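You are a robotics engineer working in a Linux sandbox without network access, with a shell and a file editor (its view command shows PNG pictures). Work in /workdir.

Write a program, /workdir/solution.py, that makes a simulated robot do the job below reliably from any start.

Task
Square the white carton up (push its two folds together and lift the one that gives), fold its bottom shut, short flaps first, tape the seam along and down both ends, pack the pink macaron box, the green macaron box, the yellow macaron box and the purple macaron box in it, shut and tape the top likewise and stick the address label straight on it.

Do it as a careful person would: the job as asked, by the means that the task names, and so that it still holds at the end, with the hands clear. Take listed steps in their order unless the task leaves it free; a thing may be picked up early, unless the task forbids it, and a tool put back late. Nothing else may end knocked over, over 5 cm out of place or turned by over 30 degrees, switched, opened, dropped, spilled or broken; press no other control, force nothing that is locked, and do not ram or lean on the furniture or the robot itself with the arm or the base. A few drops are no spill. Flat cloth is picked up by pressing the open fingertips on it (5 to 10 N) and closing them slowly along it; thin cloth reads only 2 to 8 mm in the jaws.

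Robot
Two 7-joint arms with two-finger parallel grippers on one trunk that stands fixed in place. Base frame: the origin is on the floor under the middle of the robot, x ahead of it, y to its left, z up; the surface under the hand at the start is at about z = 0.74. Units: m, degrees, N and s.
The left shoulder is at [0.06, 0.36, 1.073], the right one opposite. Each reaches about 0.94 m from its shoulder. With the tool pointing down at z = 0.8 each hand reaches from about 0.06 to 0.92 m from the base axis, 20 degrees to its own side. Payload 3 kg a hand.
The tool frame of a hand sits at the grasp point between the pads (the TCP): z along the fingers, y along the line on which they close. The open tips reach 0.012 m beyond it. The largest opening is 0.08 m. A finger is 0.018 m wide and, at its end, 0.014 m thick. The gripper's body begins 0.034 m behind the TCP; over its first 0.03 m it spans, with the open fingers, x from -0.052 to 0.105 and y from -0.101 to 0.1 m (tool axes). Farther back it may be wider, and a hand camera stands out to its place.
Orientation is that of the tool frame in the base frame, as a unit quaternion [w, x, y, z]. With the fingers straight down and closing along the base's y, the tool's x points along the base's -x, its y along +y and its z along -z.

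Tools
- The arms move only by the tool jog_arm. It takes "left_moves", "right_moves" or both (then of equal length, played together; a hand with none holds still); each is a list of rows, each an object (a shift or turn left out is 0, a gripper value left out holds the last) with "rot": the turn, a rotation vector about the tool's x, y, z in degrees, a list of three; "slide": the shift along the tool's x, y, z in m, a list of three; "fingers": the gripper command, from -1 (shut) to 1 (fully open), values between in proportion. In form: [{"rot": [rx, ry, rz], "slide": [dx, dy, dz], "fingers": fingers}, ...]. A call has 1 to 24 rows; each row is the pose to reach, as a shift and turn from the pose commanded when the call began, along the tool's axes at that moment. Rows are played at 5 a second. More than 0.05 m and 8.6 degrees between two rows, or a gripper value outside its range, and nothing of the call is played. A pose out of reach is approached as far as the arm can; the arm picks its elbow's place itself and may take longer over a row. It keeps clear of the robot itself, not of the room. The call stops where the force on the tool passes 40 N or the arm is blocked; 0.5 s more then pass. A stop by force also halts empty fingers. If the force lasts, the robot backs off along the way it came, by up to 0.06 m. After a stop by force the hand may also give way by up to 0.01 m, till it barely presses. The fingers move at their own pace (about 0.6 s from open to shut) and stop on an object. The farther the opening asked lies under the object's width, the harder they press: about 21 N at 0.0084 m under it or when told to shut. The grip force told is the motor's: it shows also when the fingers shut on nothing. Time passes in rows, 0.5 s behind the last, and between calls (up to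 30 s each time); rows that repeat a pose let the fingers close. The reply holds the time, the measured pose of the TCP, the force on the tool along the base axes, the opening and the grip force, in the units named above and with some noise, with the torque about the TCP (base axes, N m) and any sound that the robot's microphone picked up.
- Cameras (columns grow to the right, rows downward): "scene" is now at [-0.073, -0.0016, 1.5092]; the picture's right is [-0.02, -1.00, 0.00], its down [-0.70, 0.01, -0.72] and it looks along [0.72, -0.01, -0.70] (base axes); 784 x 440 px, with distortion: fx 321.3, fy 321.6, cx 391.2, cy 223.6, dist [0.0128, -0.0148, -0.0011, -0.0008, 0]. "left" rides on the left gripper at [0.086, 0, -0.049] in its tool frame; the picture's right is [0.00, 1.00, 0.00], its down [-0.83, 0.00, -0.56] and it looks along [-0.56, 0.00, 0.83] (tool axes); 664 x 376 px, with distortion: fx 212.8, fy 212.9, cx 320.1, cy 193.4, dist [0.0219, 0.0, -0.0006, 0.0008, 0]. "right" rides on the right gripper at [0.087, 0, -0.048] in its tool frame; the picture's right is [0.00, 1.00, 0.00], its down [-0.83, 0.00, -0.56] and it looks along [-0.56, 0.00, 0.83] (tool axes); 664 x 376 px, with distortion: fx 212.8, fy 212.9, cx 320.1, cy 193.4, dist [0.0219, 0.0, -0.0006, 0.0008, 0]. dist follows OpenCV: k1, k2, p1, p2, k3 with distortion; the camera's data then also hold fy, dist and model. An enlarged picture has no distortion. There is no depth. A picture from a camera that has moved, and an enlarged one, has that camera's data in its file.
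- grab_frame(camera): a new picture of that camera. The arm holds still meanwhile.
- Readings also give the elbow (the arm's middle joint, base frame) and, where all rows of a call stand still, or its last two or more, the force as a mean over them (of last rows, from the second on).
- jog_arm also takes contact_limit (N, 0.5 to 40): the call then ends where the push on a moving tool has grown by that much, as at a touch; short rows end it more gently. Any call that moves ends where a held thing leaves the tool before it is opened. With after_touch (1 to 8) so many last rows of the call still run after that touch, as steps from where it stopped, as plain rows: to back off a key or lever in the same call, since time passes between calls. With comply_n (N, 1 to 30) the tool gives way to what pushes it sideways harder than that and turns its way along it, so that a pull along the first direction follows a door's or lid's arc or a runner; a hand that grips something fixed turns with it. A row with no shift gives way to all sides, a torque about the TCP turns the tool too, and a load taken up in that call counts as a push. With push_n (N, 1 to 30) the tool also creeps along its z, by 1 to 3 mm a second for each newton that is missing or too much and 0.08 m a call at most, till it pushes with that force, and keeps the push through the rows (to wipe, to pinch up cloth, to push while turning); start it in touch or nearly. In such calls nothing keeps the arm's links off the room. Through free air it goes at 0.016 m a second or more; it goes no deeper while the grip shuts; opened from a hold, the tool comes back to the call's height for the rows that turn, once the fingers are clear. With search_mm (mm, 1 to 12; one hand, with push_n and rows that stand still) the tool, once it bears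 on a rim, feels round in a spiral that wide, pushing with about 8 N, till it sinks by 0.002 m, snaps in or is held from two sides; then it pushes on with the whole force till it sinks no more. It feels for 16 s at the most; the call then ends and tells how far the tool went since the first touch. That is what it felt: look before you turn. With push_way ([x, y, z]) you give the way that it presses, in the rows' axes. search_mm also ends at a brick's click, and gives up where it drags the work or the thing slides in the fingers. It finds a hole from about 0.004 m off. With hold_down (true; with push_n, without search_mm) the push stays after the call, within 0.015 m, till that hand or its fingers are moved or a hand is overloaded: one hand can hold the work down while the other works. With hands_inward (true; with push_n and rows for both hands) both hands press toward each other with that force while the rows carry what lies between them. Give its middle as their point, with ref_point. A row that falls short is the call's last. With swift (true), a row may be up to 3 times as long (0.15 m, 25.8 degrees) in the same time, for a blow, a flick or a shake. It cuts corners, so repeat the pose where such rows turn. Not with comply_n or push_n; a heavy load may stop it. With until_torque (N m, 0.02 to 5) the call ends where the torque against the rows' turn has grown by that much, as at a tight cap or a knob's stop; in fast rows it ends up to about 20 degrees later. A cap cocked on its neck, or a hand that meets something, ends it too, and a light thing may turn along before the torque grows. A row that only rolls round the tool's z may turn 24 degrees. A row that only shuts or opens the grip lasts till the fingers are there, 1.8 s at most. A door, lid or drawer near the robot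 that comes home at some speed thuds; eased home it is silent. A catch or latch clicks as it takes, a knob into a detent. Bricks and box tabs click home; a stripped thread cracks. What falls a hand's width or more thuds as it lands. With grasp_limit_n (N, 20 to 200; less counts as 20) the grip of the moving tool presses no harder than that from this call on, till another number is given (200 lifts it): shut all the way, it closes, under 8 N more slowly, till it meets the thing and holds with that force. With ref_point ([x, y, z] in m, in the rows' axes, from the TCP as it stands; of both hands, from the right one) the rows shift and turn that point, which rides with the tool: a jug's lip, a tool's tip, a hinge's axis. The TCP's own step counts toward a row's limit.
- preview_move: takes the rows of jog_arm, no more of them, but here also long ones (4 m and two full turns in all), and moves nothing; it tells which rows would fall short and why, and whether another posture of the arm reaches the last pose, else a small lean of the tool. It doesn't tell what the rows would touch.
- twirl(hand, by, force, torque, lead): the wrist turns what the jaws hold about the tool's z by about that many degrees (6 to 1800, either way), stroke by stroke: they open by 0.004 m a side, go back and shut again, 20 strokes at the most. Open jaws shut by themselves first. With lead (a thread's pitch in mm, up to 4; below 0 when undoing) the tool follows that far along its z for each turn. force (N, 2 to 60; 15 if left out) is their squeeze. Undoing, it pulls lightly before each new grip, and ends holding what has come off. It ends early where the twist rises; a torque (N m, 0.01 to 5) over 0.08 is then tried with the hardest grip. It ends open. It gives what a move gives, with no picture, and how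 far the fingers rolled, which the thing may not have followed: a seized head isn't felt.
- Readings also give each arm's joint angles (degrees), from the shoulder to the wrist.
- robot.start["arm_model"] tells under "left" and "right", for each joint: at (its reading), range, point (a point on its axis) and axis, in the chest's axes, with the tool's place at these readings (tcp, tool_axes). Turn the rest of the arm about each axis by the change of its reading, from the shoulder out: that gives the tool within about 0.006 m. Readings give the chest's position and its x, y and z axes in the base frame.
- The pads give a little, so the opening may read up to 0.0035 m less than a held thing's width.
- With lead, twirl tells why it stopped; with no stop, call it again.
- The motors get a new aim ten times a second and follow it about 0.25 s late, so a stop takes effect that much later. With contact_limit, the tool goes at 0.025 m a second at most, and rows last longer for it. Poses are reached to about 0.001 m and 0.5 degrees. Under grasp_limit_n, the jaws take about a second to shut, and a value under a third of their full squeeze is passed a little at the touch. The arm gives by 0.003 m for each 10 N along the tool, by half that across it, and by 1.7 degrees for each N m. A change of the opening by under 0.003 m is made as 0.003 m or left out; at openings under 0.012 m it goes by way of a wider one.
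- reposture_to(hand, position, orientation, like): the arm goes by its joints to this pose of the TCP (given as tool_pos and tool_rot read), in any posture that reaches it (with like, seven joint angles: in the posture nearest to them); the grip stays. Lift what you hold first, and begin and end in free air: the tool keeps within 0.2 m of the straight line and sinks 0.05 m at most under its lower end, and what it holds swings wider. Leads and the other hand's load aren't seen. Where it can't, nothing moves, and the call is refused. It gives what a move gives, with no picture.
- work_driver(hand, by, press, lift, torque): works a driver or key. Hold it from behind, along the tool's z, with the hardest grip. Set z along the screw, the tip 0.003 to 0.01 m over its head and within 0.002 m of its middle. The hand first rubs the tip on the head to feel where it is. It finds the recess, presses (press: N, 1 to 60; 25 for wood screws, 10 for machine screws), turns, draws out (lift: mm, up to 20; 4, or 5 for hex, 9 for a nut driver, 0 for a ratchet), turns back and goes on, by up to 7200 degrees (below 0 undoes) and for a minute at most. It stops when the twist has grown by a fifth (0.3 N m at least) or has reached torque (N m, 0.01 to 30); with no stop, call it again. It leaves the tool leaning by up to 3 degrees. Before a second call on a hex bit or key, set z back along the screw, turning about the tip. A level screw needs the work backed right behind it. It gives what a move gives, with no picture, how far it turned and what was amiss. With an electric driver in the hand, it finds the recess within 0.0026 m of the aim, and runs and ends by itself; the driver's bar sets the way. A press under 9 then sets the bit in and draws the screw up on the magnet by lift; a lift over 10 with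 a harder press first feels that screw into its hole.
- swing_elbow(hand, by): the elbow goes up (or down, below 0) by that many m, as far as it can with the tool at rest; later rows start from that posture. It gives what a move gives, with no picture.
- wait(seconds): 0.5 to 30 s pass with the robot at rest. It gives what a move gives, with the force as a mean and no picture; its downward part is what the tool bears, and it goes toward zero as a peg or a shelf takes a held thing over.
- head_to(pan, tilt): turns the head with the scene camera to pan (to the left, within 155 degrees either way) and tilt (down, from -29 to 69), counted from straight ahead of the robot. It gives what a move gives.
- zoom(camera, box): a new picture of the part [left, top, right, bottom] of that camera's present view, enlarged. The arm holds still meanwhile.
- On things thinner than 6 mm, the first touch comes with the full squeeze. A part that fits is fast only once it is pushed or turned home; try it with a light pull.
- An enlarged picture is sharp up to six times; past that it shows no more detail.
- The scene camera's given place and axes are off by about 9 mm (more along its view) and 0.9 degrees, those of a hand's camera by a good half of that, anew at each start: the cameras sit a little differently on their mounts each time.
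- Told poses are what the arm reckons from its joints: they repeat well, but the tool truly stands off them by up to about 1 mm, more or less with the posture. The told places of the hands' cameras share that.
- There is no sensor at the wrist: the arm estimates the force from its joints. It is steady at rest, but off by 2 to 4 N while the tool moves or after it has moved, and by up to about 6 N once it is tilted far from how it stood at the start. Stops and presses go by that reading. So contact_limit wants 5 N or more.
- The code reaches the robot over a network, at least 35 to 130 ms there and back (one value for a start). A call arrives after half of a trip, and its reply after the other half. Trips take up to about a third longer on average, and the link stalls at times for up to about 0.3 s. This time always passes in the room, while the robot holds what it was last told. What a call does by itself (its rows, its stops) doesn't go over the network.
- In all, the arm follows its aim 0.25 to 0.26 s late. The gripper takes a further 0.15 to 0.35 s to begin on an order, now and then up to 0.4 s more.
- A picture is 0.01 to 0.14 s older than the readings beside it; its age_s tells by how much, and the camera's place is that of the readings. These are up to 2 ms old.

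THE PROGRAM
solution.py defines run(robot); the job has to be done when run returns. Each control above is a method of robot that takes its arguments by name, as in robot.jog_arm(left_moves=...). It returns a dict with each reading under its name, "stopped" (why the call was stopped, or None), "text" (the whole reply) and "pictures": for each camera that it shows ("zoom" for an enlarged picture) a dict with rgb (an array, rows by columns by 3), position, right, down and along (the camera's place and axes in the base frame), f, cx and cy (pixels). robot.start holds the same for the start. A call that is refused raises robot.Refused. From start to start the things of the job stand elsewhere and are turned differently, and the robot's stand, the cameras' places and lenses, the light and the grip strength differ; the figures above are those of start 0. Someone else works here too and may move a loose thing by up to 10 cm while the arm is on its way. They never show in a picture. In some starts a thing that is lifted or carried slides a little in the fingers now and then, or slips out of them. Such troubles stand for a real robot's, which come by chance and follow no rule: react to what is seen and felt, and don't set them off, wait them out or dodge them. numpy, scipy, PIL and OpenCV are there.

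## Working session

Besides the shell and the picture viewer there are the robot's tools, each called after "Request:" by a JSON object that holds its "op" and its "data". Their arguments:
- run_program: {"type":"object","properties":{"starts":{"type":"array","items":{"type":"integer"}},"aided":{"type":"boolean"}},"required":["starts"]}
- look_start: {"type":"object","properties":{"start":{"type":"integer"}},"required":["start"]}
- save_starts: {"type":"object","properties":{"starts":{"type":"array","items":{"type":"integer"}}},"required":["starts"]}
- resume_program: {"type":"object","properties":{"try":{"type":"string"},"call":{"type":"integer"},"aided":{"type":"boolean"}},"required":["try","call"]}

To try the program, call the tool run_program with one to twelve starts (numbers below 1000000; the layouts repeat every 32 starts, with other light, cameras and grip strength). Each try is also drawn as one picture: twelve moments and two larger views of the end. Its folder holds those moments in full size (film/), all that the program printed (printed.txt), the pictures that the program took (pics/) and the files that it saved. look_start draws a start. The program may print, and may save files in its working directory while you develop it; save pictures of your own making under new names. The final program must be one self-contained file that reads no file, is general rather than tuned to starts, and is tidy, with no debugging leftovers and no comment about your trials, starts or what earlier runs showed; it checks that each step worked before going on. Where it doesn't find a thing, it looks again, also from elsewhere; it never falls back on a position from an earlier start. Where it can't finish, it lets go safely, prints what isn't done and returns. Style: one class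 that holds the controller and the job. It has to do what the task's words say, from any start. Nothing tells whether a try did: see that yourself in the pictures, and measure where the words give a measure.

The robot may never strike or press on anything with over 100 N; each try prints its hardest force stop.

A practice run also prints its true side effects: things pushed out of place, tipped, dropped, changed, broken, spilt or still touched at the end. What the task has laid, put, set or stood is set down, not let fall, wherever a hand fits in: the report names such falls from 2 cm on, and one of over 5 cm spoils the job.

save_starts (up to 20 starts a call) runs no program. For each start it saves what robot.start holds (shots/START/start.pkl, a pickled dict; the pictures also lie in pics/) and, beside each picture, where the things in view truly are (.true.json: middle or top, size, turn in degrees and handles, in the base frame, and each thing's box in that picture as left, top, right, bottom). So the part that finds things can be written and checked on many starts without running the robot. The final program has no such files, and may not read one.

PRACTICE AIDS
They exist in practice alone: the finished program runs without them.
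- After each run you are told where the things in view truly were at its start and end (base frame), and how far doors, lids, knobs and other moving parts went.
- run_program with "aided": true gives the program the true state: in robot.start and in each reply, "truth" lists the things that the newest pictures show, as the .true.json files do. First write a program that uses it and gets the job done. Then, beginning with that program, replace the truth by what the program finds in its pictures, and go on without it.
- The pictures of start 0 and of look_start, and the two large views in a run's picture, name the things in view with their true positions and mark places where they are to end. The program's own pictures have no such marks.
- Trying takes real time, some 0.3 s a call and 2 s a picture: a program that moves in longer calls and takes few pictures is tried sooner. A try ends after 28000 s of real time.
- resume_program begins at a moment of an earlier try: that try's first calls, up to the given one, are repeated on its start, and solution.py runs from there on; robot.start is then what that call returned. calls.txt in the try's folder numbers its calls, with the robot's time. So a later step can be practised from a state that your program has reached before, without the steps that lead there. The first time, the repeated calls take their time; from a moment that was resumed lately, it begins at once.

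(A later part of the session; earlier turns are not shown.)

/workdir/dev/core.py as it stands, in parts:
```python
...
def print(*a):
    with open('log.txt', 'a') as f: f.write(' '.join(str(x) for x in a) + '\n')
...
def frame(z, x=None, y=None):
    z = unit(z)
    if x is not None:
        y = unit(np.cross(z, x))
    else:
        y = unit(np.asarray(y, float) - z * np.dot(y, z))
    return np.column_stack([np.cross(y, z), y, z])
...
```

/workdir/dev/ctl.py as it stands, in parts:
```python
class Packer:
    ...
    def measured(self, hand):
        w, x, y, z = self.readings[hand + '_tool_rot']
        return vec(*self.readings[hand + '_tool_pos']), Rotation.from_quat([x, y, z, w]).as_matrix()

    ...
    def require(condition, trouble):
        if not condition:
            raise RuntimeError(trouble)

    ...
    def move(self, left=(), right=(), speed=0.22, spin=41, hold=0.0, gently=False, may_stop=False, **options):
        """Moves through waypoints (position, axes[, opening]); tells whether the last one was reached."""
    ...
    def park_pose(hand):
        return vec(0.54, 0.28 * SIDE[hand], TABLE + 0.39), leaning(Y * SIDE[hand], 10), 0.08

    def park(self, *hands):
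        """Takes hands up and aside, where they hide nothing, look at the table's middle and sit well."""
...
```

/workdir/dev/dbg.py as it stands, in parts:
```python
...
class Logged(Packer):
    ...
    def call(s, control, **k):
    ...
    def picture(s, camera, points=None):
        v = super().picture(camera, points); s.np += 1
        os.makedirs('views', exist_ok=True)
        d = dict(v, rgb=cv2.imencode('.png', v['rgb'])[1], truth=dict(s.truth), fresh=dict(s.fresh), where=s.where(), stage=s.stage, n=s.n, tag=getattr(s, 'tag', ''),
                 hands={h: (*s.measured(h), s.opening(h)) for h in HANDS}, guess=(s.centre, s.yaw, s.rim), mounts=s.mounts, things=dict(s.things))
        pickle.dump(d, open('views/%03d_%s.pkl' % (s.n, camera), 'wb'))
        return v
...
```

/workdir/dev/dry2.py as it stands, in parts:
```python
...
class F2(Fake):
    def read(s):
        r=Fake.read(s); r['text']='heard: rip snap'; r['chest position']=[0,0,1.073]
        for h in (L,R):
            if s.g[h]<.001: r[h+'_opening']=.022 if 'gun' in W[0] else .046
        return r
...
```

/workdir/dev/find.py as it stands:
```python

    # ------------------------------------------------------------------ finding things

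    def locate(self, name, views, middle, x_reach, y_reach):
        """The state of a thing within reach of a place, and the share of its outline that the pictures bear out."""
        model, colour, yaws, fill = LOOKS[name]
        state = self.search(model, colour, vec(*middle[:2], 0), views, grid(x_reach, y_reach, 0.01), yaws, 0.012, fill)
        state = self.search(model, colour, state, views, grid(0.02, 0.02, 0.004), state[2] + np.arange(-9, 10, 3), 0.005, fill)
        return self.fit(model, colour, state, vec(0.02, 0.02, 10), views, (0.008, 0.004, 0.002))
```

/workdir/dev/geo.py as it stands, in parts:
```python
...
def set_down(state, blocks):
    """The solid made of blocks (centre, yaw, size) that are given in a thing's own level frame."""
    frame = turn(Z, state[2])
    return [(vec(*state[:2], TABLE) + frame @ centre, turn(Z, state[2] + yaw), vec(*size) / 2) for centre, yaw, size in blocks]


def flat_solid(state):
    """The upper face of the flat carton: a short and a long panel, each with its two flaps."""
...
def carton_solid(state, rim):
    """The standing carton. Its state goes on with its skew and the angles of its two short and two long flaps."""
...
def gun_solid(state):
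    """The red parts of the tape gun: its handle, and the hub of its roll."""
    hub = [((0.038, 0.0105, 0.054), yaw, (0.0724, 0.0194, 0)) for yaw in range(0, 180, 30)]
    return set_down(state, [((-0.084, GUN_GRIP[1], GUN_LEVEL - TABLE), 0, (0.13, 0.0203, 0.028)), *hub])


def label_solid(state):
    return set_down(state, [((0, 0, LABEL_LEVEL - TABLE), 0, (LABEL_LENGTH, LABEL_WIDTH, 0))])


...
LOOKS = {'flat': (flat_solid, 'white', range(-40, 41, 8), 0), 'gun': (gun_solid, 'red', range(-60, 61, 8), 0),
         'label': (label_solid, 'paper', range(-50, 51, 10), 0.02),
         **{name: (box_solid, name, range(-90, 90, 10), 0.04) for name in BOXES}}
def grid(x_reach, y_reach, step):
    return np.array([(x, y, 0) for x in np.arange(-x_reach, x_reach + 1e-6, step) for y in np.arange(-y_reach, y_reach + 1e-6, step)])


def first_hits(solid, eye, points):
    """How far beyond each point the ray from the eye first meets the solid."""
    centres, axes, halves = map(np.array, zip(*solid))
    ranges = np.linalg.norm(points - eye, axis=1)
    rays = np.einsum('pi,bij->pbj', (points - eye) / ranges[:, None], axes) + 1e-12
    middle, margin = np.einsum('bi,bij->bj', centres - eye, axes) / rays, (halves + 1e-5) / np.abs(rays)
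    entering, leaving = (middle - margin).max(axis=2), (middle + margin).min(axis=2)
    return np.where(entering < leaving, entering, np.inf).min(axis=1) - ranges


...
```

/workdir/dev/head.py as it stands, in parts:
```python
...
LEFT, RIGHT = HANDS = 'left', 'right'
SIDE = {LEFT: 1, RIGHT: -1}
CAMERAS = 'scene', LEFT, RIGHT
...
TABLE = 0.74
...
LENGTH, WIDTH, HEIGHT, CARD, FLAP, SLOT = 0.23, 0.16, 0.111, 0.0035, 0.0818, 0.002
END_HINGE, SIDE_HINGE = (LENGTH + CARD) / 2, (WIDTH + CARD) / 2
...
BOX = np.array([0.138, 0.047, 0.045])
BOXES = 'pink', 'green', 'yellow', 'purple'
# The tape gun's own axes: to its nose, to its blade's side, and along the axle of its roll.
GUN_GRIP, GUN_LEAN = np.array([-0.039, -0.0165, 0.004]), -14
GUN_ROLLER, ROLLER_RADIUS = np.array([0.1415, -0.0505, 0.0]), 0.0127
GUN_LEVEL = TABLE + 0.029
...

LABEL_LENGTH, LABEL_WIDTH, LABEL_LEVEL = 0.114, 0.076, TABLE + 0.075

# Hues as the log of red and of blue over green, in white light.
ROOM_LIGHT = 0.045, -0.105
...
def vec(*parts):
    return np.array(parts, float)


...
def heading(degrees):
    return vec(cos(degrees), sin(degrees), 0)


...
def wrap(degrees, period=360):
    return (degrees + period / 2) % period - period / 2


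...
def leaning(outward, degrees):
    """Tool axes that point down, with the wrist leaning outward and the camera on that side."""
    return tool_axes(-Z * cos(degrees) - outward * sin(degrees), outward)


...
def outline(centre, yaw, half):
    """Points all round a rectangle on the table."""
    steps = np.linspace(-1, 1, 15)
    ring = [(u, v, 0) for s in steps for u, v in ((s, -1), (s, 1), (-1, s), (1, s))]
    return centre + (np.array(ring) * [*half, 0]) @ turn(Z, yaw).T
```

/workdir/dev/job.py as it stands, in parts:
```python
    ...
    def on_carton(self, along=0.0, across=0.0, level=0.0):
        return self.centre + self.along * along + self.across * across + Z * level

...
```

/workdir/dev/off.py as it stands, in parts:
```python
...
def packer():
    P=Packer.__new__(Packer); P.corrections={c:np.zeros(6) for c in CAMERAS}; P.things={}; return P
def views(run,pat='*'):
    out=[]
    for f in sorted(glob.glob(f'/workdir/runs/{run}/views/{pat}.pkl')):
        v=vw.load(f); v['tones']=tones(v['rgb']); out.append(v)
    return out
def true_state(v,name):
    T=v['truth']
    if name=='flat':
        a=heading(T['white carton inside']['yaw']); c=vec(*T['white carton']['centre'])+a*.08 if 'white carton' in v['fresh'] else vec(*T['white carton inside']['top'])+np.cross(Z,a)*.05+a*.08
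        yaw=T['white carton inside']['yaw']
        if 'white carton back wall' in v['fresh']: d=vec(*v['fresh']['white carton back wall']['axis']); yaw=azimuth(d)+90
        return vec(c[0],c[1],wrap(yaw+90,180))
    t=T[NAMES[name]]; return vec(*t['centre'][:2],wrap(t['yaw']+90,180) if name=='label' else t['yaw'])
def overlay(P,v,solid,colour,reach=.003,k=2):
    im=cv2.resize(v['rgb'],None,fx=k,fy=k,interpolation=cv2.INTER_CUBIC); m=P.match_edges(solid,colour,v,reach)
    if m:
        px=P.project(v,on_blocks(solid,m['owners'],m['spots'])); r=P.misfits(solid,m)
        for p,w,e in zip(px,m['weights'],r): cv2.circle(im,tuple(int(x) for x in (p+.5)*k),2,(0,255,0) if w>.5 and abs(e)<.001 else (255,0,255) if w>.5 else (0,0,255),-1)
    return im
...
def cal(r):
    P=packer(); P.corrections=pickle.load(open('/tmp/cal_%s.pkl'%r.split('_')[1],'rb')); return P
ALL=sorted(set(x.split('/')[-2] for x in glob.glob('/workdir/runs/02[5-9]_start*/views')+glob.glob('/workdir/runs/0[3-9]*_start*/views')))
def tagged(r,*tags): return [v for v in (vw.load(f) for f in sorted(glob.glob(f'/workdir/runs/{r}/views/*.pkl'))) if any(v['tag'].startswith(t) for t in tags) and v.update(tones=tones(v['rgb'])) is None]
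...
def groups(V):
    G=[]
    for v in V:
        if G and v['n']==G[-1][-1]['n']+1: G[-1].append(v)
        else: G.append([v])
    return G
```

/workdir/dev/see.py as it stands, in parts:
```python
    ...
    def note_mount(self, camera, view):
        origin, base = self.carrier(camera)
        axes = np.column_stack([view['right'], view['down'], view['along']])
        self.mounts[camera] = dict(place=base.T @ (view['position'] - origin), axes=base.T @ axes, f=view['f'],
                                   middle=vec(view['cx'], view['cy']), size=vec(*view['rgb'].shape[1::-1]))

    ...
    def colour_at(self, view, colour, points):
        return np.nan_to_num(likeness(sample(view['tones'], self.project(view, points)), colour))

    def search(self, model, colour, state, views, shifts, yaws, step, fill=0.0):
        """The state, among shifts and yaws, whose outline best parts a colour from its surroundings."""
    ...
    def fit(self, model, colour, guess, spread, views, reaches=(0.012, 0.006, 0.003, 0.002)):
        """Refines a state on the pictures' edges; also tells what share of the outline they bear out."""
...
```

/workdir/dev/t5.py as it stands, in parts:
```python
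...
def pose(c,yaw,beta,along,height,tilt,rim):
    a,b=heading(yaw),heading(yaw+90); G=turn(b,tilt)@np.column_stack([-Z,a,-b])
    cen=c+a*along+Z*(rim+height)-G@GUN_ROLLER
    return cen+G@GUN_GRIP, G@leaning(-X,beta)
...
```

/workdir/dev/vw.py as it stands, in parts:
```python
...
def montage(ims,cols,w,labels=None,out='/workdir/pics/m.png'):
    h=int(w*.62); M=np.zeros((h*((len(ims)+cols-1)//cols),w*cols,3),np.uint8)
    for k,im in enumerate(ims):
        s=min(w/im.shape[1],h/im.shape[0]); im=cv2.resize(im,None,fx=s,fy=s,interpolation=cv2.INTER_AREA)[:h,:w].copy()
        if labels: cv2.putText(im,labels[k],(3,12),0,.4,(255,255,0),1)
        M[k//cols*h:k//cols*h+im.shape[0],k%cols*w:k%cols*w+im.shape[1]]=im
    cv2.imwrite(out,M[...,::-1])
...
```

View /workdir/pics/m.png

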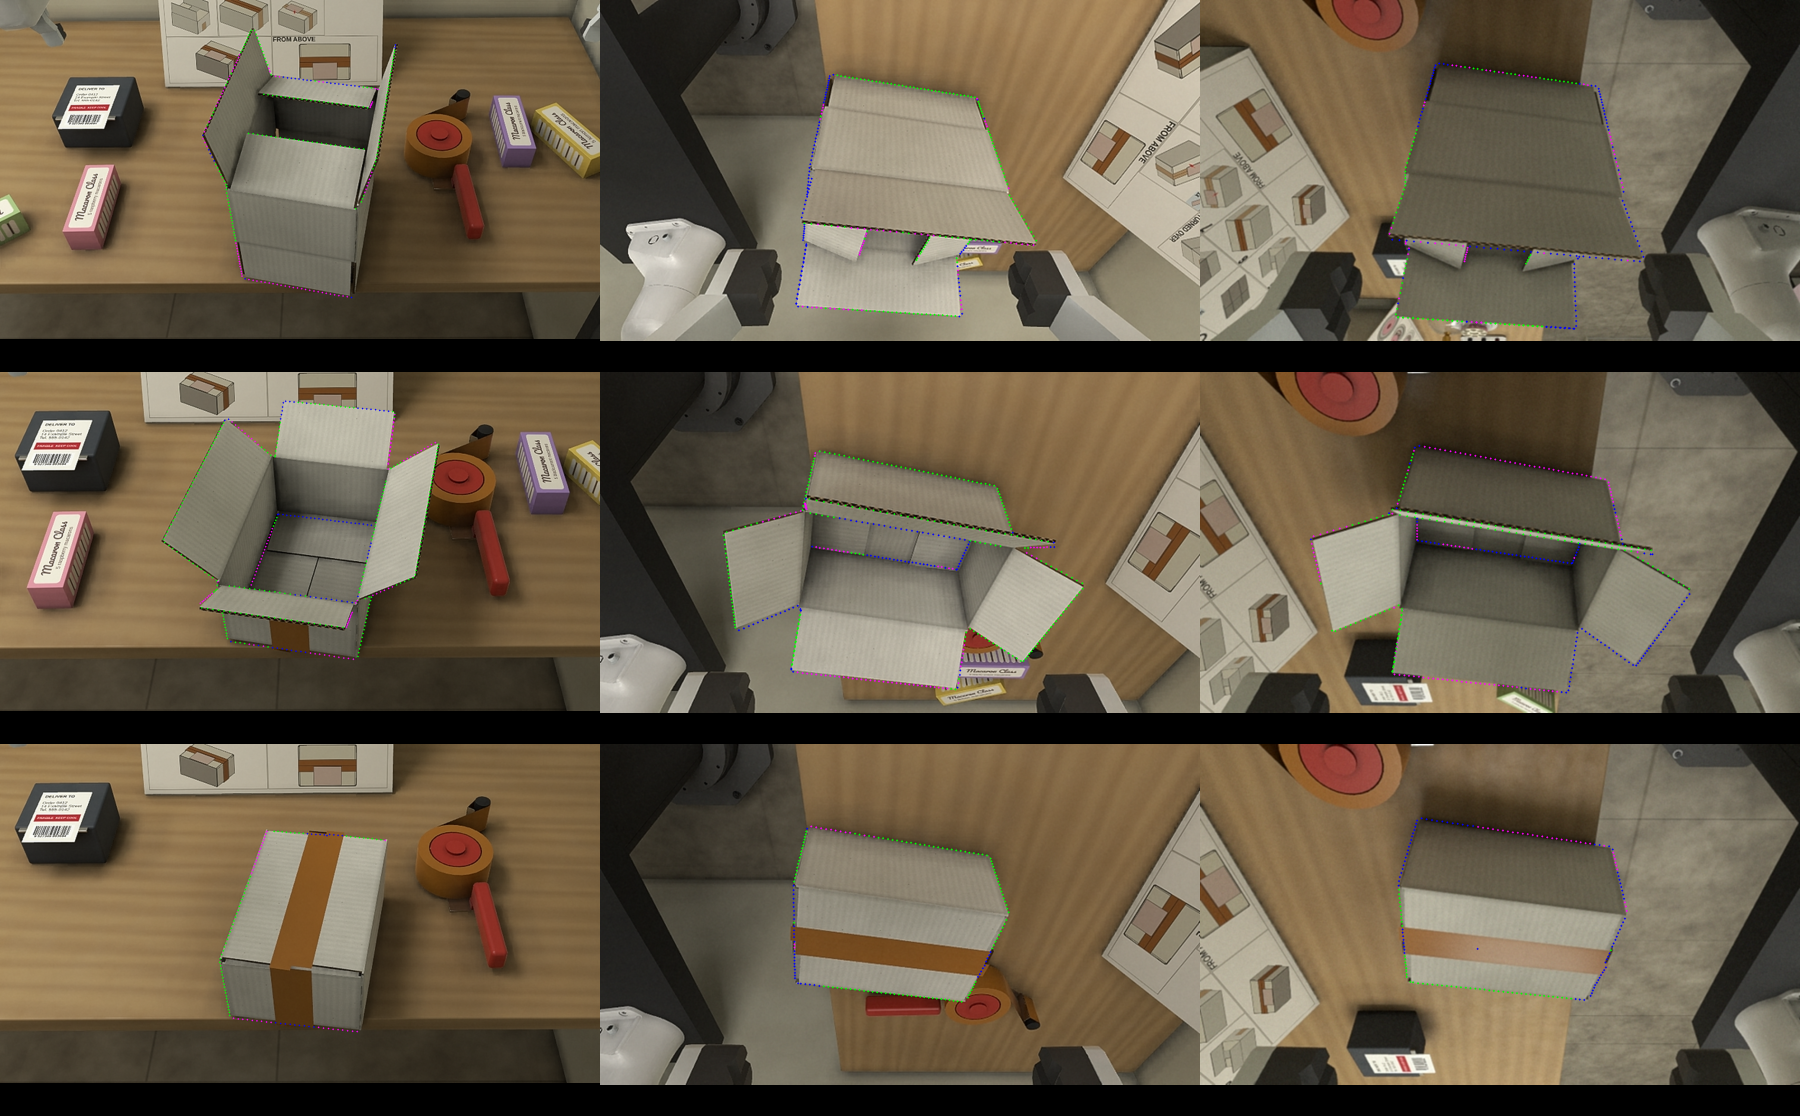

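```bash
cd /workdir/dev; python3 - <<'E'
exec(open('off.py').read())
ims=[]
for r in ('028_start0','028_start2'):
    ims+=[v['rgb'] for v in tagged(r,'gun in hand')]
vw.montage(ims,2,700)
E
grep -n "take_gun\|check_gun\|tape_seam" ../runs/028_start0/log.txt | cut -c1-230 | head -14
```

```text
70:#89 t149 hold_seam:546<tape_seam:586 L[520 46 1002] F[0 0 1] o50 | bbf53 bw92 fbf52 in[593  16 926] y157 lbf89 lw88
71:#90 t151 hold_seam:548<tape_seam:586 L[521 46 949] F[-1 2 9] o49 | bbf90 bw92 fbf90 in[593  17 926] y157 lbf90 lw88
74:#92 t155 take_gun:505<tape_seam:588 l F[-1 1 8] R[637 -251 883] F[2 0 0] o60 | bbf90 bw92 fbf90 in[593  17 926] y157 lbf90 rw88
75:#94 t156 take_gun:510<tape_seam:588 l F[-1 1 7] R[637 -251 818] F[1 0 1] o60 | bbf90 bw92 fbf90 in[593  17 926] y157 lbf90 lw88
76:#95 t158 take_gun:511<tape_seam:588 l F[-1 2 8] R[637 -251 774] F[1 1 0] o60 | bbf90 bw92 fbf90 in[593  17 926] y157 lbf90 lw88
77:#96 t159 take_gun:512<tape_seam:588 l F[-1 2 7] R[637 -251 774] F[0 0 0] o22 | bbf90 bw92 fbf90 in[593  17 926] y157 lbf90 lw88
78:#97 t161 take_gun:516<tape_seam:588 l F[-1 2 7] R[636 -251 808] F[1 0 -5] o22 T[0.1 0.5 -0.2] g20 gun[-1 1 1] t0 | bbf90 bw92 fbf90 in[593  17 926] y157 lbf90 lw88
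79:#98 t164 tape_seam:589<<module>:74 l F[-1 2 8] R[637 -251 998] F[1 0 -5] o22 T[0.1 0.6 -0.2] g21 gun[-2 1 1] t1 | bbf90 bw92 fbf90 in[593  17 926] y157 lbf90 lw88
80:#99 t170 tape_seam:590<<module>:74 l F[0 2 7] R[693 -198 1162] F[-2 4 -5] o22 T[0.8 0.1 -0.3] g21 gun[-2 1 0] t87 | bbf90 bw92 fbf90 in[593  17 926] y157 lbf90 lw88
81:#100 t173 tape_seam:590<<module>:74 l F[-1 2 8] R[780 -66 1155] F[-1 4 -4] o22 T[0.7 -0. -0.4] g21 gun[-2 1 0] t91 | bbf90 bw92 fbf90 in[593  17 926] y157 lbf90 lw88
82:#103 t177 tape_seam:592<<module>:74 l F[-2 2 8] R[863 -102 973] F[0 4 -4] o22 T[0.4 -0.2 -0.4] g21 gun[-2 1 0] t91 | bbf90 bw92 fbf90 in[593  17 926] y157 lbf90 lw88
90:#111 t193 roll_tape:560<tape_seam:595 l F[-1 2 7] R[633 -3 1130] F[1 4 7] o22 T[0.8 0.2 -0.3] g20 gun[-2 1 0] t91 heard: rip, rip | bbf90 bw92 fbf90 in[593  17 926] y157 lbf90 lw88
91:#112 t198 hold_beside_seam:552<tape_seam:596 L[612 73 964] F[-2 1 3] o70 r F[1 5 7] T[0.8 0. -0.3] g21 gun[-2 1 1] t91 | bbf90 bw92 fbf90 in[593  17 926] y157 lbf90 lw88
92:#113 t199 hold_beside_seam:555<tape_seam:596 L[613 73 948] F[-2 0 9] o70 r F[1 4 7] T[0.8 0. -0.3] g21 gun[-2 1 0] t91 | bbf90 bw92 fbf90 in[593  17 926] y157 lbf90 lw88
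```

View /workdir/pics/m.png

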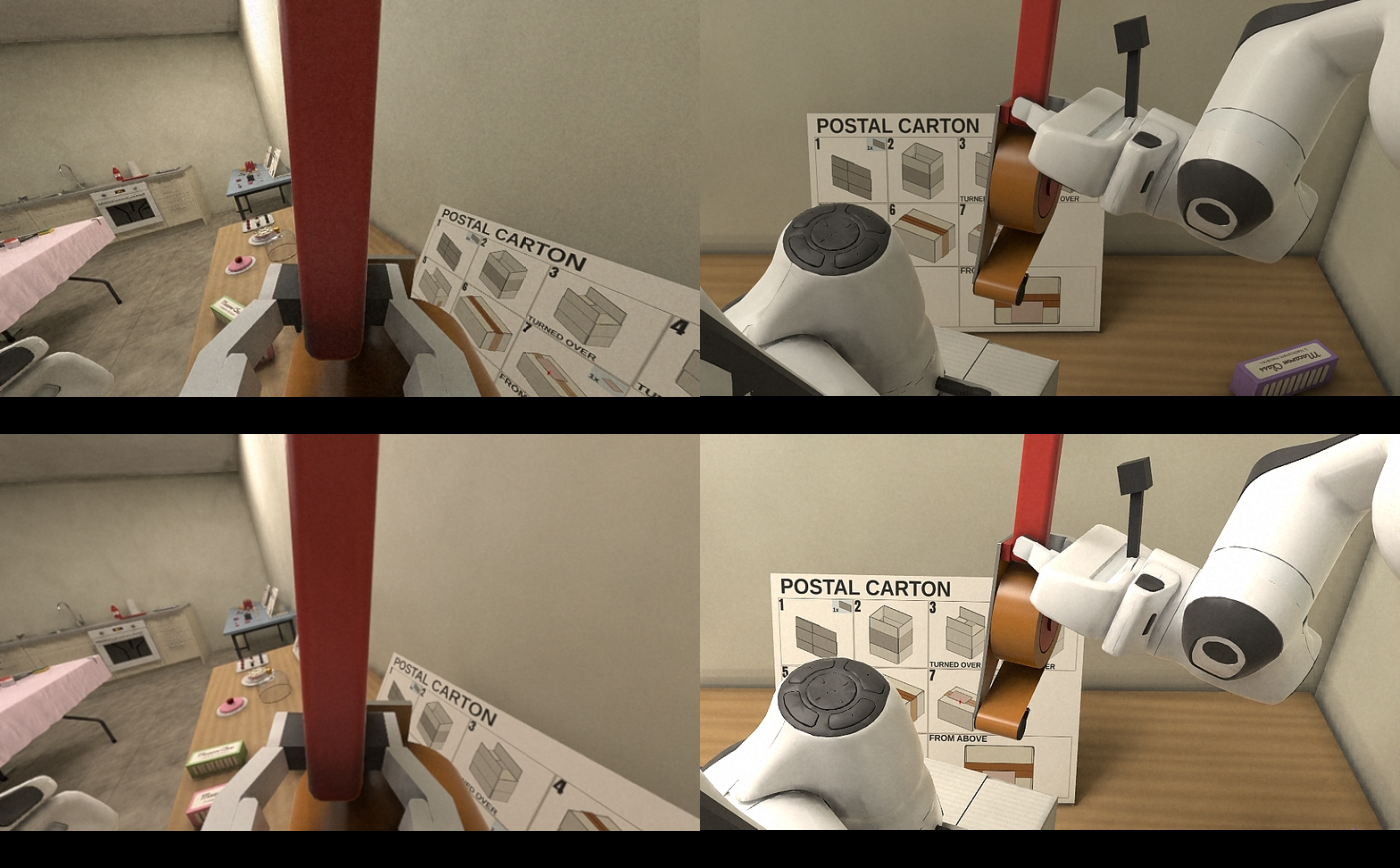

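```bash
cd /workdir/dev; python3 - <<'E'
s=open('geo.py').read()
s=s.replace("(LABEL_LENGTH, LABEL_WIDTH, 0))])","(LABEL_LENGTH + 0.0025, LABEL_WIDTH + 0.0015, 0))])")
s=s.replace("((-0.084, GUN_GRIP[1], GUN_LEVEL - TABLE), 0, (0.13, 0.0203, 0.028))","(HANDLE_MIDDLE + Z * (GUN_LEVEL - TABLE), 0, HANDLE)")
open('geo.py','w').write(s)
s=open('head.py').read()
s=s.replace("GUN_GRIP, GUN_LEAN =","HANDLE, HANDLE_MIDDLE = np.array([0.13, 0.0203, 0.028]), np.array([-0.084, -0.0165, 0.0])\nGUN_GRIP, GUN_LEAN =")
open('head.py','w').write(s)
E
cat > t16.py <<'E'
exec(open('off.py').read())
for r in ALL:
    if not r.startswith('028'): continue
    P=cal(r)
    for v in tagged(r,'gun in hand'):
        if v['camera']!='right': continue
        p,M,_=v['hands']['right']
        A=leaning(-X,GUN_LEAN); off=A.T@(-GUN_GRIP); At=A.T
        def model(s):
            R=Rotation.from_rotvec(np.radians(s[3:])).as_matrix(); frame=M@R@At
            return [(p+M@(R@off+s[:3])+frame@HANDLE_MIDDLE,frame,HANDLE/2)]
        for g in ([0]*6,[.004,0,.004,0,5,0],[-.005,0,.004,0,-8,0]):
            s,sh=P.fit(model,'red',vec(*g),vec(.01,.002,.01,1,10,1),[v],(.008,.005,.003,.002,.001))
            print(r,s*[1000,1000,1000,1,1,1],sh)
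        im=overlay(P,v,model(s),'red')
vw.montage([im],1,900)
E
python3 t16.py
cat > t17.py <<'E'
exec(open('off.py').read())
rng=np.random.default_rng(0)
for r in ALL:
    P=cal(r); out=[]
    for V in groups(tagged(r,'hover')):
        name=V[0]['tag'].split()[1]; t=true_state(V[-1],name); o=''
        for d in (0,.1):
            s,sh=P.locate(name,V,vec(*t[:2],0)+heading(rng.uniform(0,360))*d,.12,.12); e=s-t
            o+=' %.0f,%.0f,%.0f:%.2f'%(e[0]*1000,e[1]*1000,wrap(e[2],180),sh)
        out.append(name[:3]+o)
    if r[:3] in('025','028') or r=='026_start1': print(r,' | '.join(out))
E
python3 t17.py
```

```text
028_start0 [ 0.42 -1.25  0.67  0.33  2.12 -0.45] 0.8367108
028_start0 [-0.02 -1.23  0.81  0.34  2.53 -0.48] 0.8407044
028_start0 [ 0.63 -1.25  0.6   0.33  2.09 -0.44] 0.83532274
028_start13 [ 0.24 -0.67  1.96 -0.17  2.32 -0.33] 0.83134735
028_start13 [ 0.54 -0.65  1.97 -0.24  2.19 -0.37] 0.82732743
028_start13 [-0.14 -0.65  2.15 -0.2   2.53 -0.37] 0.82861376
028_start2 [-2.98 -3.46 -0.49 -0.42  2.51 -0.42] 0.84006214
028_start2 [-2.71 -3.46 -0.71 -0.38  2.24 -0.41] 0.8574625
028_start2 [-2.13 -3.48 -0.74 -0.43  2.04 -0.39] 0.8380652
025_start0 fla 1,-0,1:0.61 1,-0,1:0.61 | fla 1,2,1:0.61 1,2,1:0.60
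025_start10 pur 2,-2,1:0.71 2,-2,1:0.72 | fla 0,-1,1:0.73 0,-1,1:0.73 | fla 2,0,1:0.50 2,0,1:0.49 | gun -0,-2,1:0.96 1,-2,1:0.96
025_start12 fla -1,0,1:0.80 -1,0,1:0.80 | fla 1,1,1:0.65 1,1,1:0.64 | gun -1,-1,1:0.97 -1,-1,1:0.95
025_start13 fla 1,1,0:0.82 1,1,0:0.82 | fla 2,1,0:0.65 2,1,0:0.65 | gun -2,-0,0:0.98 -2,-0,0:0.98
025_start2 fla 0,0,0:0.70 0,0,0:0.71 | fla 1,2,-0:0.55 1,2,-0:0.55 | gun -0,-4,0:0.99 0,-4,0:0.98
025_start7 fla 1,1,0:0.82 0,1,0:0.82 | fla 1,2,0:0.70 1,2,0:0.70 | gun -2,0,-0:0.96 -2,0,-0:0.97
026_start1 fla 0,1,-0:0.77 0,1,-0:0.77 | fla 0,0,-0:0.54 0,0,-0:0.55 | gun -4,0,-0:0.98 -3,0,-0:0.98 | pin 1,-2,-0:1.00 1,-2,-0:1.00 | gre -0,-1,-1:0.98 -0,-1,-1:0.98 | yel -1,1,-0:0.98 -1,1,-0:0.98 | pur -2,1,-0:0.98 -48,-43,90:0.25 | gun -3,-0,-0:0.95 -2,-0,-0:0.97 | lab 3,0,-0:0.98 3,0,-0:0.98
028_start0 fla 1,-0,1:0.59 1,-0,1:0.59 | fla 1,2,1:0.57 1,2,1:0.58 | gun 0,-2,0:0.87 1,-2,0:0.88
028_start13 fla 1,1,0:0.83 1,1,0:0.83 | fla 2,0,0:0.69 2,0,0:0.69 | gun -1,-1,0:0.90 -2,-1,0:0.94
028_start2 fla 0,1,0:0.70 0,1,0:0.70 | fla 1,2,0:0.52 1,2,0:0.52 | gun -1,-4,0:0.91 -0,-4,0:0.92
```

```bash
cd /workdir/dev; cat > t9.py <<'E'
exec(open('off.py').read())
done=set()
for r in ALL:
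    if r.split('_')[1] in done: continue
    V=[v for v in views(r,'0[01]*') if v['tag'] in('flat','calib')][:7]
    if len(V)<7 or not tagged(r,'hover gun'): continue
    done.add(r.split('_')[1])
    H=tagged(r,'hover flat')[:2]; G=tagged(r,'hover gun')[:1]
    for W in (V,V+H):
        P=packer(); t=true_state(V[0],'flat'); t0=time.time()
        def model(s):
            P.corrections=dict(zip(CAMERAS,s[3:].reshape(3,6))); return flat_solid(s)
        g,sh0=P.locate('flat',V[:1],vec(.65,0,0),.2,.2)
        sp=vec(.05,.05,10,*[.007]*3,*[.7]*3,*([.004]*3+[.4]*3)*2)
        s,sh=P.fit(model,'white',vec(*g,*np.zeros(18)),sp,W,(.025,.015,.008,.004,.002,.002))
        tg=true_state(G[0],'gun'); e=P.locate('gun',G,tg,.03,.03)[0]-tg
        print(r,'%.1fs'%(time.time()-t0),(s[:3]-t)*[1000,1000,1],'%.2f'%sh,'gun',e*[1000,1000,1],(s[9:].reshape(2,6)*([1000]*3+[1]*3)).round(1).tolist())
    pickle.dump(P.corrections,open('/tmp/cal_%s.pkl'%r.split('_')[1],'wb'))
E
python3 t9.py
```

```text
025_start10 1.2s [0.89 0.02 0.55] 0.94 gun [ 0.37 -1.57  0.57] [[-2.6, -1.5, -3.4, 0.1, 0.1, -0.3], [3.3, -5.3, 7.9, -0.1, -0.2, -0.3]]
025_start10 1.6s [ 0.65 -0.46  0.37] 0.92 gun [-0.96 -0.16  0.07] [[-1.3, -3.1, -3.5, -0.1, -0.1, -0.2], [5.9, -6.5, 8.5, -0.3, -0.5, -0.2]]
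025_start12 1.3s [-1.16  0.69  0.51] 0.94 gun [-0.79 -1.21  0.73] [[-1.1, -1.9, -5.1, -0.3, 0.0, -0.2], [-3.7, -3.6, -6.6, 0.2, -0.1, -1.2]]
025_start12 1.5s [-1.21  0.73  0.31] 0.90 gun [-1.41  0.64  0.54] [[0.5, -3.0, -5.2, -0.4, -0.1, -0.1], [-1.0, -4.3, -6.4, 0.2, -0.4, -1.1]]
025_start13 1.3s [0.7  0.93 0.39] 0.96 gun [-1.36 -0.77  0.41] [[-1.8, -2.1, -2.8, -0.4, -0.1, -0.1], [-0.4, 5.8, 2.8, 0.8, 0.3, -0.1]]
025_start13 1.6s [0.63 0.9  0.35] 0.93 gun [-0.39 -0.46  0.06] [[-1.3, -4.1, -2.2, -0.6, -0.2, -0.1], [0.5, 5.3, 3.1, 0.7, 0.2, -0.0]]
025_start2 1.4s [0.37 1.14 0.4 ] 0.92 gun [-0.5  -4.07  0.33] [[-1.5, -2.8, -3.6, -0.2, 0.2, 0.3], [-2.6, 0.6, -5.5, 0.1, 0.4, -0.3]]
025_start2 1.6s [0.4  0.45 0.21] 0.90 gun [-1.94 -1.76  0.09] [[0.4, -1.6, -4.5, -0.1, -0.0, 0.4], [0.7, -0.2, -4.7, -0.0, 0.1, -0.2]]
025_start7 1.3s [0.05 1.76 0.29] 0.92 gun [-1.5   0.5  -0.04] [[-0.6, -1.2, 4.6, -0.6, 0.1, -0.1], [-2.8, 1.8, -5.7, -0.2, -0.2, -0.4]]
025_start7 1.5s [-0.2   1.23  0.35] 0.90 gun [-2.67  0.9  -0.27] [[-1.7, -1.1, 3.9, -0.6, 0.2, -0.0], [-1.9, 1.1, -5.3, -0.2, -0.2, -0.5]]
026_start0 1.2s [0.45 0.66 0.2 ] 0.94 gun [-0.   -2.64  0.33] [[-2.4, -2.4, -2.6, -0.1, 0.5, -0.4], [-0.3, 7.6, 2.1, -0.6, 0.5, -0.6]]
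026_start0 1.5s [ 0.85  0.29 -0.04] 0.89 gun [-0.62 -1.26  0.21] [[1.0, -1.6, -3.8, -0.0, 0.2, -0.3], [1.6, 7.2, 2.4, -0.7, 0.2, -0.4]]
026_start1 1.4s [ 1.06  0.07 -0.26] 0.91 gun [-3.71  0.23 -0.36] [[-5.5, -1.7, -13.1, 0.2, 0.5, -0.2], [6.4, -2.9, -2.4, 0.1, -0.5, 0.1]]
026_start1 1.6s [ 0.87  0.18 -0.17] 0.89 gun [-3.78 -0.4  -0.19] [[-4.0, -3.1, -13.5, 0.1, 0.3, -0.2], [5.3, -3.2, -3.1, 0.1, -0.4, -0.0]]
026_start4 1.3s [ 1.08  0.38 -1.01] 0.85 gun [-3.65  0.02 -0.8 ] [[1.9, -2.1, 3.7, 0.1, -0.8, 0.9], [1.0, 2.3, -4.6, -0.2, -0.6, 0.3]]
026_start4 1.6s [ 1.82  1.14 -0.86] 0.81 gun [-3.19 -3.24 -0.64] [[-0.5, -1.0, 3.2, 0.2, -0.5, 0.7], [-3.4, 2.4, -5.1, -0.3, -0.3, 0.3]]
```

```bash
cd /workdir/dev; cat > find.py <<'E'

    def locate(self, look, views, guess, reach, spread=()):
        """The state of a thing within reach of a guess, and the share of its outline that the pictures bear out."""
        model, colour, yaws, fill = look
        state = self.search(model, colour, guess, views, grid(*reach, 0.01), yaws, 0.012, fill)
        state = self.search(model, colour, state, views, grid(0.02, 0.02, 0.004), state[2] + np.arange(-9, 10, 3), 0.005, fill)
        return self.fit(model, colour, state, vec(0.02, 0.02, 10, *spread), views, (0.01, 0.006, 0.003, 0.002))

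    def views_of(self, centre, reach, cameras, top=TABLE + 0.08):
        ring = outline(centre * [1, 1, 0], 0, reach)
        return [self.picture(camera, np.vstack([ring + Z * TABLE, ring + Z * top])) for camera in cameras]

    # ------------------------------------------------------------------ finding things

    @staticmethod
    def lookout(hand, x, y, height, bearing):
        return vec(x, y, TABLE + height), leaning(heading(bearing * SIDE[hand]), 0), 0.08

    def note_thing(self, name, state):
        self.things[name] = vec(*state[:2], 0), state[2]

    def scan_table(self, names):
        """Searches the whole table for things: from the head and with the parked hands, from several places if need be."""
        hands = [hand for hand in HANDS if np.linalg.norm(self.aim[hand][0] - self.park_pose(hand)[0]) < 0.02]
        for x, y, bearing in ((0.55, 0.38, 160), (0.68, 0.3, 100), (0.62, 0.45, 60)):
            views = {hand: self.views_of(vec(0.68, 0.33 * SIDE[hand], 0), (0.27, 0.38), ['scene']) for hand in HANDS}
            if hands:
                self.move(**{hand: [self.lookout(hand, x, y * SIDE[hand], 0.38, bearing)] for hand in hands})
                for hand in hands:
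                    views[hand].append(self.picture(hand))
                self.park(*hands)
            for name in list(names):
                finds = [self.locate(LOOKS[name], views[hand], vec(0.68, lane * SIDE[hand], 0), (0.25, 0.17))
                         for hand in HANDS for lane in (0.16, 0.48)]
                state, share = max(finds, key=lambda find: find[1])
                if share > 0.55:
                    self.note_thing(name, state)
                    names.remove(name)
            if not names:
                return
        self.require(False, 'these things are not to be seen: ' + ', '.join(names))

    def sight(self, name, cameras, least):
        """Looks for a thing round its last place, and notes where it is if enough of it shows."""
        centre = self.things[name][0]
        views = self.views_of(centre, (0.22, 0.3) if name == 'flat' else (0.2, 0.2), cameras)
        state, share = self.locate(LOOKS[name], views, centre, (0.12, 0.12))
        if share > least:
            self.note_thing(name, state)
        return share > least

    def find_thing(self, name):
        if not self.sight(name, ['scene'], 0.7):
            self.scan_table([name])

    def has_moved(self, name, hands, cameras=None):
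        """Looks at a thing once more just before the hands go down to it."""
        centre, yaw = self.things[name]
        if not self.sight(name, cameras or hands, 0.45):
            self.park(*hands)
            self.scan_table([name])
            return True
        return np.linalg.norm(self.things[name][0] - centre) > 0.015 or abs(wrap(self.things[name][1] - yaw, 180)) > 8

    def calibrate(self):
        """Learns how the three cameras truly sit, from views of the flat carton; tells whether these agree."""
        def model(state):
            self.corrections = dict(zip(CAMERAS, state[3:].reshape(3, 6)))
            return flat_solid(state)

        centre, yaw = self.things['flat']
        views = self.views_of(centre, (0.2, 0.25), CAMERAS)
        for ahead, aside, height, bearing in ((0.055, 0.2, 0.33, 40), (-0.13, 0.15, 0.33, 160), (-0.03, 0.13, 0.15, 110)):
            self.move(**{hand: [self.lookout(hand, centre[0] + ahead, centre[1] + aside * SIDE[hand], height, bearing)] for hand in HANDS})
            views += self.views_of(centre, (0.2, 0.25), HANDS)
        self.park()
        spread = np.concatenate([(0.05, 0.05, 10), np.repeat([0.007, 0.7, 0.004, 0.4, 0.004, 0.4], 3)])
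        state, share = self.fit(model, 'white', vec(*centre[:2], yaw, *np.zeros(18)), spread, views, (0.025, 0.015, 0.008, 0.004, 0.002, 0.002))
        self.note_thing('flat', state)
        return share > 0.6 and not self.has_moved('flat', HANDS, ['scene'])

    def measure_table(self):
        """Notes where the table's top begins, and how far it is bare behind the middle."""
        view, = self.views_of(vec(0.65, 0, 0), (0.35, 0.3), ['scene'])
        depths = np.arange(0.3, 1, 0.004)
        points = np.array([[(x, y, TABLE) for y in np.arange(-0.12, 0.16, 0.01)] for x in depths])
        wood = self.colour_at(view, 'wood', points).mean(axis=1)
        self.require(wood.max() > 0.75, 'the table is not to be seen')
        self.table_edge, self.table_back = depths[np.argmax(wood > 0.5)] + 0.02, depths[wood > 0.75].max()

    def survey(self):
        self.park()
        self.call('head_to', pan=0, tilt=47)
        self.note_mount('scene', self.call('grab_frame', camera='scene')['pictures']['scene'])
        self.things['flat'] = vec(0.65, 0, 0), 0
        self.find_thing('flat')
        self.require(any(self.calibrate() for _ in range(3)), 'the cameras do not agree on the flat carton')
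        self.measure_table()
        self.scan_table(['gun', 'label', *BOXES])

    def find_carton(self, short, long, cameras=CAMERAS):
        """Finds the standing carton; tells whether it is there with its short and long flaps at about these angles."""
        flaps = vec(short, short, long, long)
        look = lambda state: carton_solid(state, self.rim), 'white', self.yaw + np.arange(-24, 25, 8), 0
        self.carton_views = self.views_of(self.centre, (0.22, 0.22), cameras, self.rim + FLAP)
        finds = [self.locate(look, self.carton_views, vec(*self.centre[:2], self.yaw, 0, *flaps), (reach, reach), (3, 10, 10, 10, 10))
                 for reach in (0.02, 0.12)]
        state, share = max(finds, key=lambda find: find[1])
        if share < 0.38:
            return False
        self.centre, self.yaw = vec(*state[:2], 0), state[2]
        return np.abs(state[4:] - flaps).max() < 22

    def colour_share(self, views, colour, points):
        return np.max([self.colour_at(view, colour, np.array(points)) for view in views], axis=0).mean()

    def seam_is_taped(self):
        top = [self.on_carton(along, across, self.rim + CARD / 2) for along in np.linspace(-0.1, 0.1, 21) for across in (-0.01, 0.01)]
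        end = [self.on_carton(-END_HINGE - CARD / 2, across, self.rim - down) for down in (0.012, 0.02, 0.028) for across in (-0.01, 0.01)]
        return all(self.colour_share(self.carton_views, 'tape', points) > 0.7 for points in (top, end))

    def box_is_inside(self, name, hand):
        floor = [self.on_carton(along, across, TABLE + 2 * CARD + BOX[2]) for along, across, _ in grid(LENGTH / 2, WIDTH / 2, 0.003)]
        return self.colour_share(self.views_of(self.centre, (0.14, 0.14), [hand]), name, floor) > 0.015

    def label_is_straight(self):
        """Judges the label on the carton by the red stripe that runs across it."""
        def stripe(state):
            return set_down(state, [((0, 0, self.rim + CARD / 2 - TABLE), 0, (*STRIPE, 0))])

        state, share = self.locate((stripe, 'red', self.yaw + np.arange(-40, 41, 8), 0.008), self.carton_views, self.centre, (0.08, 0.08))
        return share > 0.4 and abs(state[2] - self.yaw) < 8

    def handle_in_fingers(self):
        """The gun's shift and turn in the tool frame, as the right camera sees its handle, against the pose that is assumed."""
        position, axes = self.measured(RIGHT)

        def handle(state):
            offset, gun_axes = displaced(self.gun_in_tool, state)
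            return [(position + axes @ (offset + gun_axes @ HANDLE_MIDDLE), axes @ gun_axes, HANDLE / 2)]

        return self.fit(handle, 'red', np.zeros(6), vec(0.01, 0.002, 0.01, 1, 10, 1), [self.picture(RIGHT)], (0.012, 0.008, 0.005, 0.003, 0.002, 0.001))
E
python3 - <<'E'
s=open('/workdir/dev/geo.py').read()
s=s.replace('''def first_hits(''','''def displaced(pose, change):
    """A pose (position, axes) after a shift and a turn, in degrees, about the origin."""
    rotation = Rotation.from_rotvec(np.radians(change[3:])).as_matrix()
    return rotation @ pose[0] + change[:3], rotation @ pose[1]


def first_hits(''')
open('/workdir/dev/geo.py','w').write(s)
s=open('/workdir/dev/head.py').read()
s=s.replace("TABLE + 0.075\n","TABLE + 0.075\nSTRIPE = 0.015, 0.066  # the red band that is printed across the label\n")
open('/workdir/dev/head.py','w').write(s)
E
cat > t18.py <<'E'
exec(open('off.py').read())
r='026_start1'; P=cal(r); ims=[]
for V in groups(tagged(r,'carton 90 90')):
    if len(V)<3: continue
    P.centre,P.yaw,P.rim=V[0]['guess']; P.views_of=lambda *a:V; t0=time.time()
    ok=P.find_carton(90,90); t1=time.time()-t0
    top = [P.on_carton(along, across, P.rim + CARD / 2) for along in np.linspace(-0.1, 0.1, 21) for across in (-0.01, 0.01)]
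    end = [P.on_carton(-END_HINGE - CARD / 2, across, P.rim - down) for down in (0.012, 0.02, 0.028) for across in (-0.01, 0.01)]
    print(V[0]['n'],ok,'%.1fs'%t1,[P.colour_share(V,'tape',p) for p in (top,end)],P.label_is_straight())
m=lambda s:set_down(s, [((0, 0, P.rim + CARD / 2 - TABLE), 0, (s[3],s[4], 0))])
s,sh=P.locate((m,'red',P.yaw+np.arange(-40,41,8),.008),V,vec(*P.centre[:2],0,.015,.066),(.08,.08),(.005,.005)); print(s*[1000,1000,1,1000,1000],sh,P.yaw,V[-1]['fresh']['address label'])
ims=[overlay(P,v,m(s),'red') for v in V]
for V in groups(tagged(r,'carton -58')):
    P.centre,P.yaw,P.rim=V[0]['guess']
    floor = [P.on_carton(a, b, TABLE + 2 * CARD + BOX[2]) for a, b, _ in grid(LENGTH / 2, WIDTH / 2, 0.003)]
    print(V[0]['n'],[np.array([P.colour_share([v],b,floor) for v in V])*100 for b in BOXES])
ims+=[v['rgb'] for v in V]
vw.montage(ims,3,600)
done=set()
for r in ALL:
    if r.split('_')[1] in done: continue
    done.add(r.split('_')[1]); P=cal(r); V=views(r,'004*'); P.views_of=lambda *a:V; P.measure_table(); print(r,P.table_edge,P.table_back)
E
python3 t18.py; grep -n "^EDGES\|^BACKS" dbg.py
```

```text
120 True 2.3s [np.float32(0.9710591), np.float32(0.9585944)] False
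281 True 2.1s [np.float32(0.96385837), np.float32(0.9929808)] False
312 True 2.2s [np.float32(0.68665564), np.float32(0.99468833)] True
[555.86  55.14 -10.01  15.01  66.27] 0.92434967 -10.646901717881184 {'name': 'address label', 'centre': [0.56, 0.054, 0.855], 'size': [0.076, 0.114, 0.0], 'yaw': -100.0, 'tilt': 0, 'foot_top_z': [0.855, 0.855]}
148 [array([0.01, 0.02, 0.04], dtype=float32), array([0.07, 0.04, 0.48], dtype=float32), array([0.11, 0.  , 0.03], dtype=float32), array([0.  , 0.01, 0.01], dtype=float32)]
164 [array([14.94,  5.42,  3.99], dtype=float32), array([0.04, 0.04, 0.41], dtype=float32), array([0.13, 0.  , 0.02], dtype=float32), array([0.21, 0.16, 0.05], dtype=float32)]
180 [array([14.88,  5.49,  3.85], dtype=float32), array([1.86, 4.53, 6.19], dtype=float32), array([0.13, 0.  , 0.03], dtype=float32), array([0.21, 0.16, 0.04], dtype=float32)]
196 [array([6.63, 3.92, 3.57], dtype=float32), array([3.09, 4.86, 6.83], dtype=float32), array([8.42, 2.33, 1.53], dtype=float32), array([0.11, 0.09, 0.03], dtype=float32)]
213 [array([6.09, 3.68, 3.49], dtype=float32), array([3.15, 5.31, 6.04], dtype=float32), array([6.84, 2.26, 1.88], dtype=float32), array([8.89, 4.58, 4.08], dtype=float32)]
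025_start0 0.32 0.9760000000000006
025_start10 0.32 0.8280000000000005
025_start12 0.32 0.8520000000000005
025_start13 0.324 0.9520000000000006
025_start2 0.32 0.8040000000000005
025_start7 0.32 0.9160000000000006
026_start1 0.32 0.9000000000000006
026_start4 0.34800000000000003 0.8960000000000006
7:EDGES = [.476, .424, .38, .48, .476, .472, .428, .428, .424, .38, .432, .432, .38, .48, .384, .432]
8:BACKS = [.976, .896, .804, .944, .892, .98, .9, .916, .92, .844, .82, .896, .852, .944, .84, .876]
```

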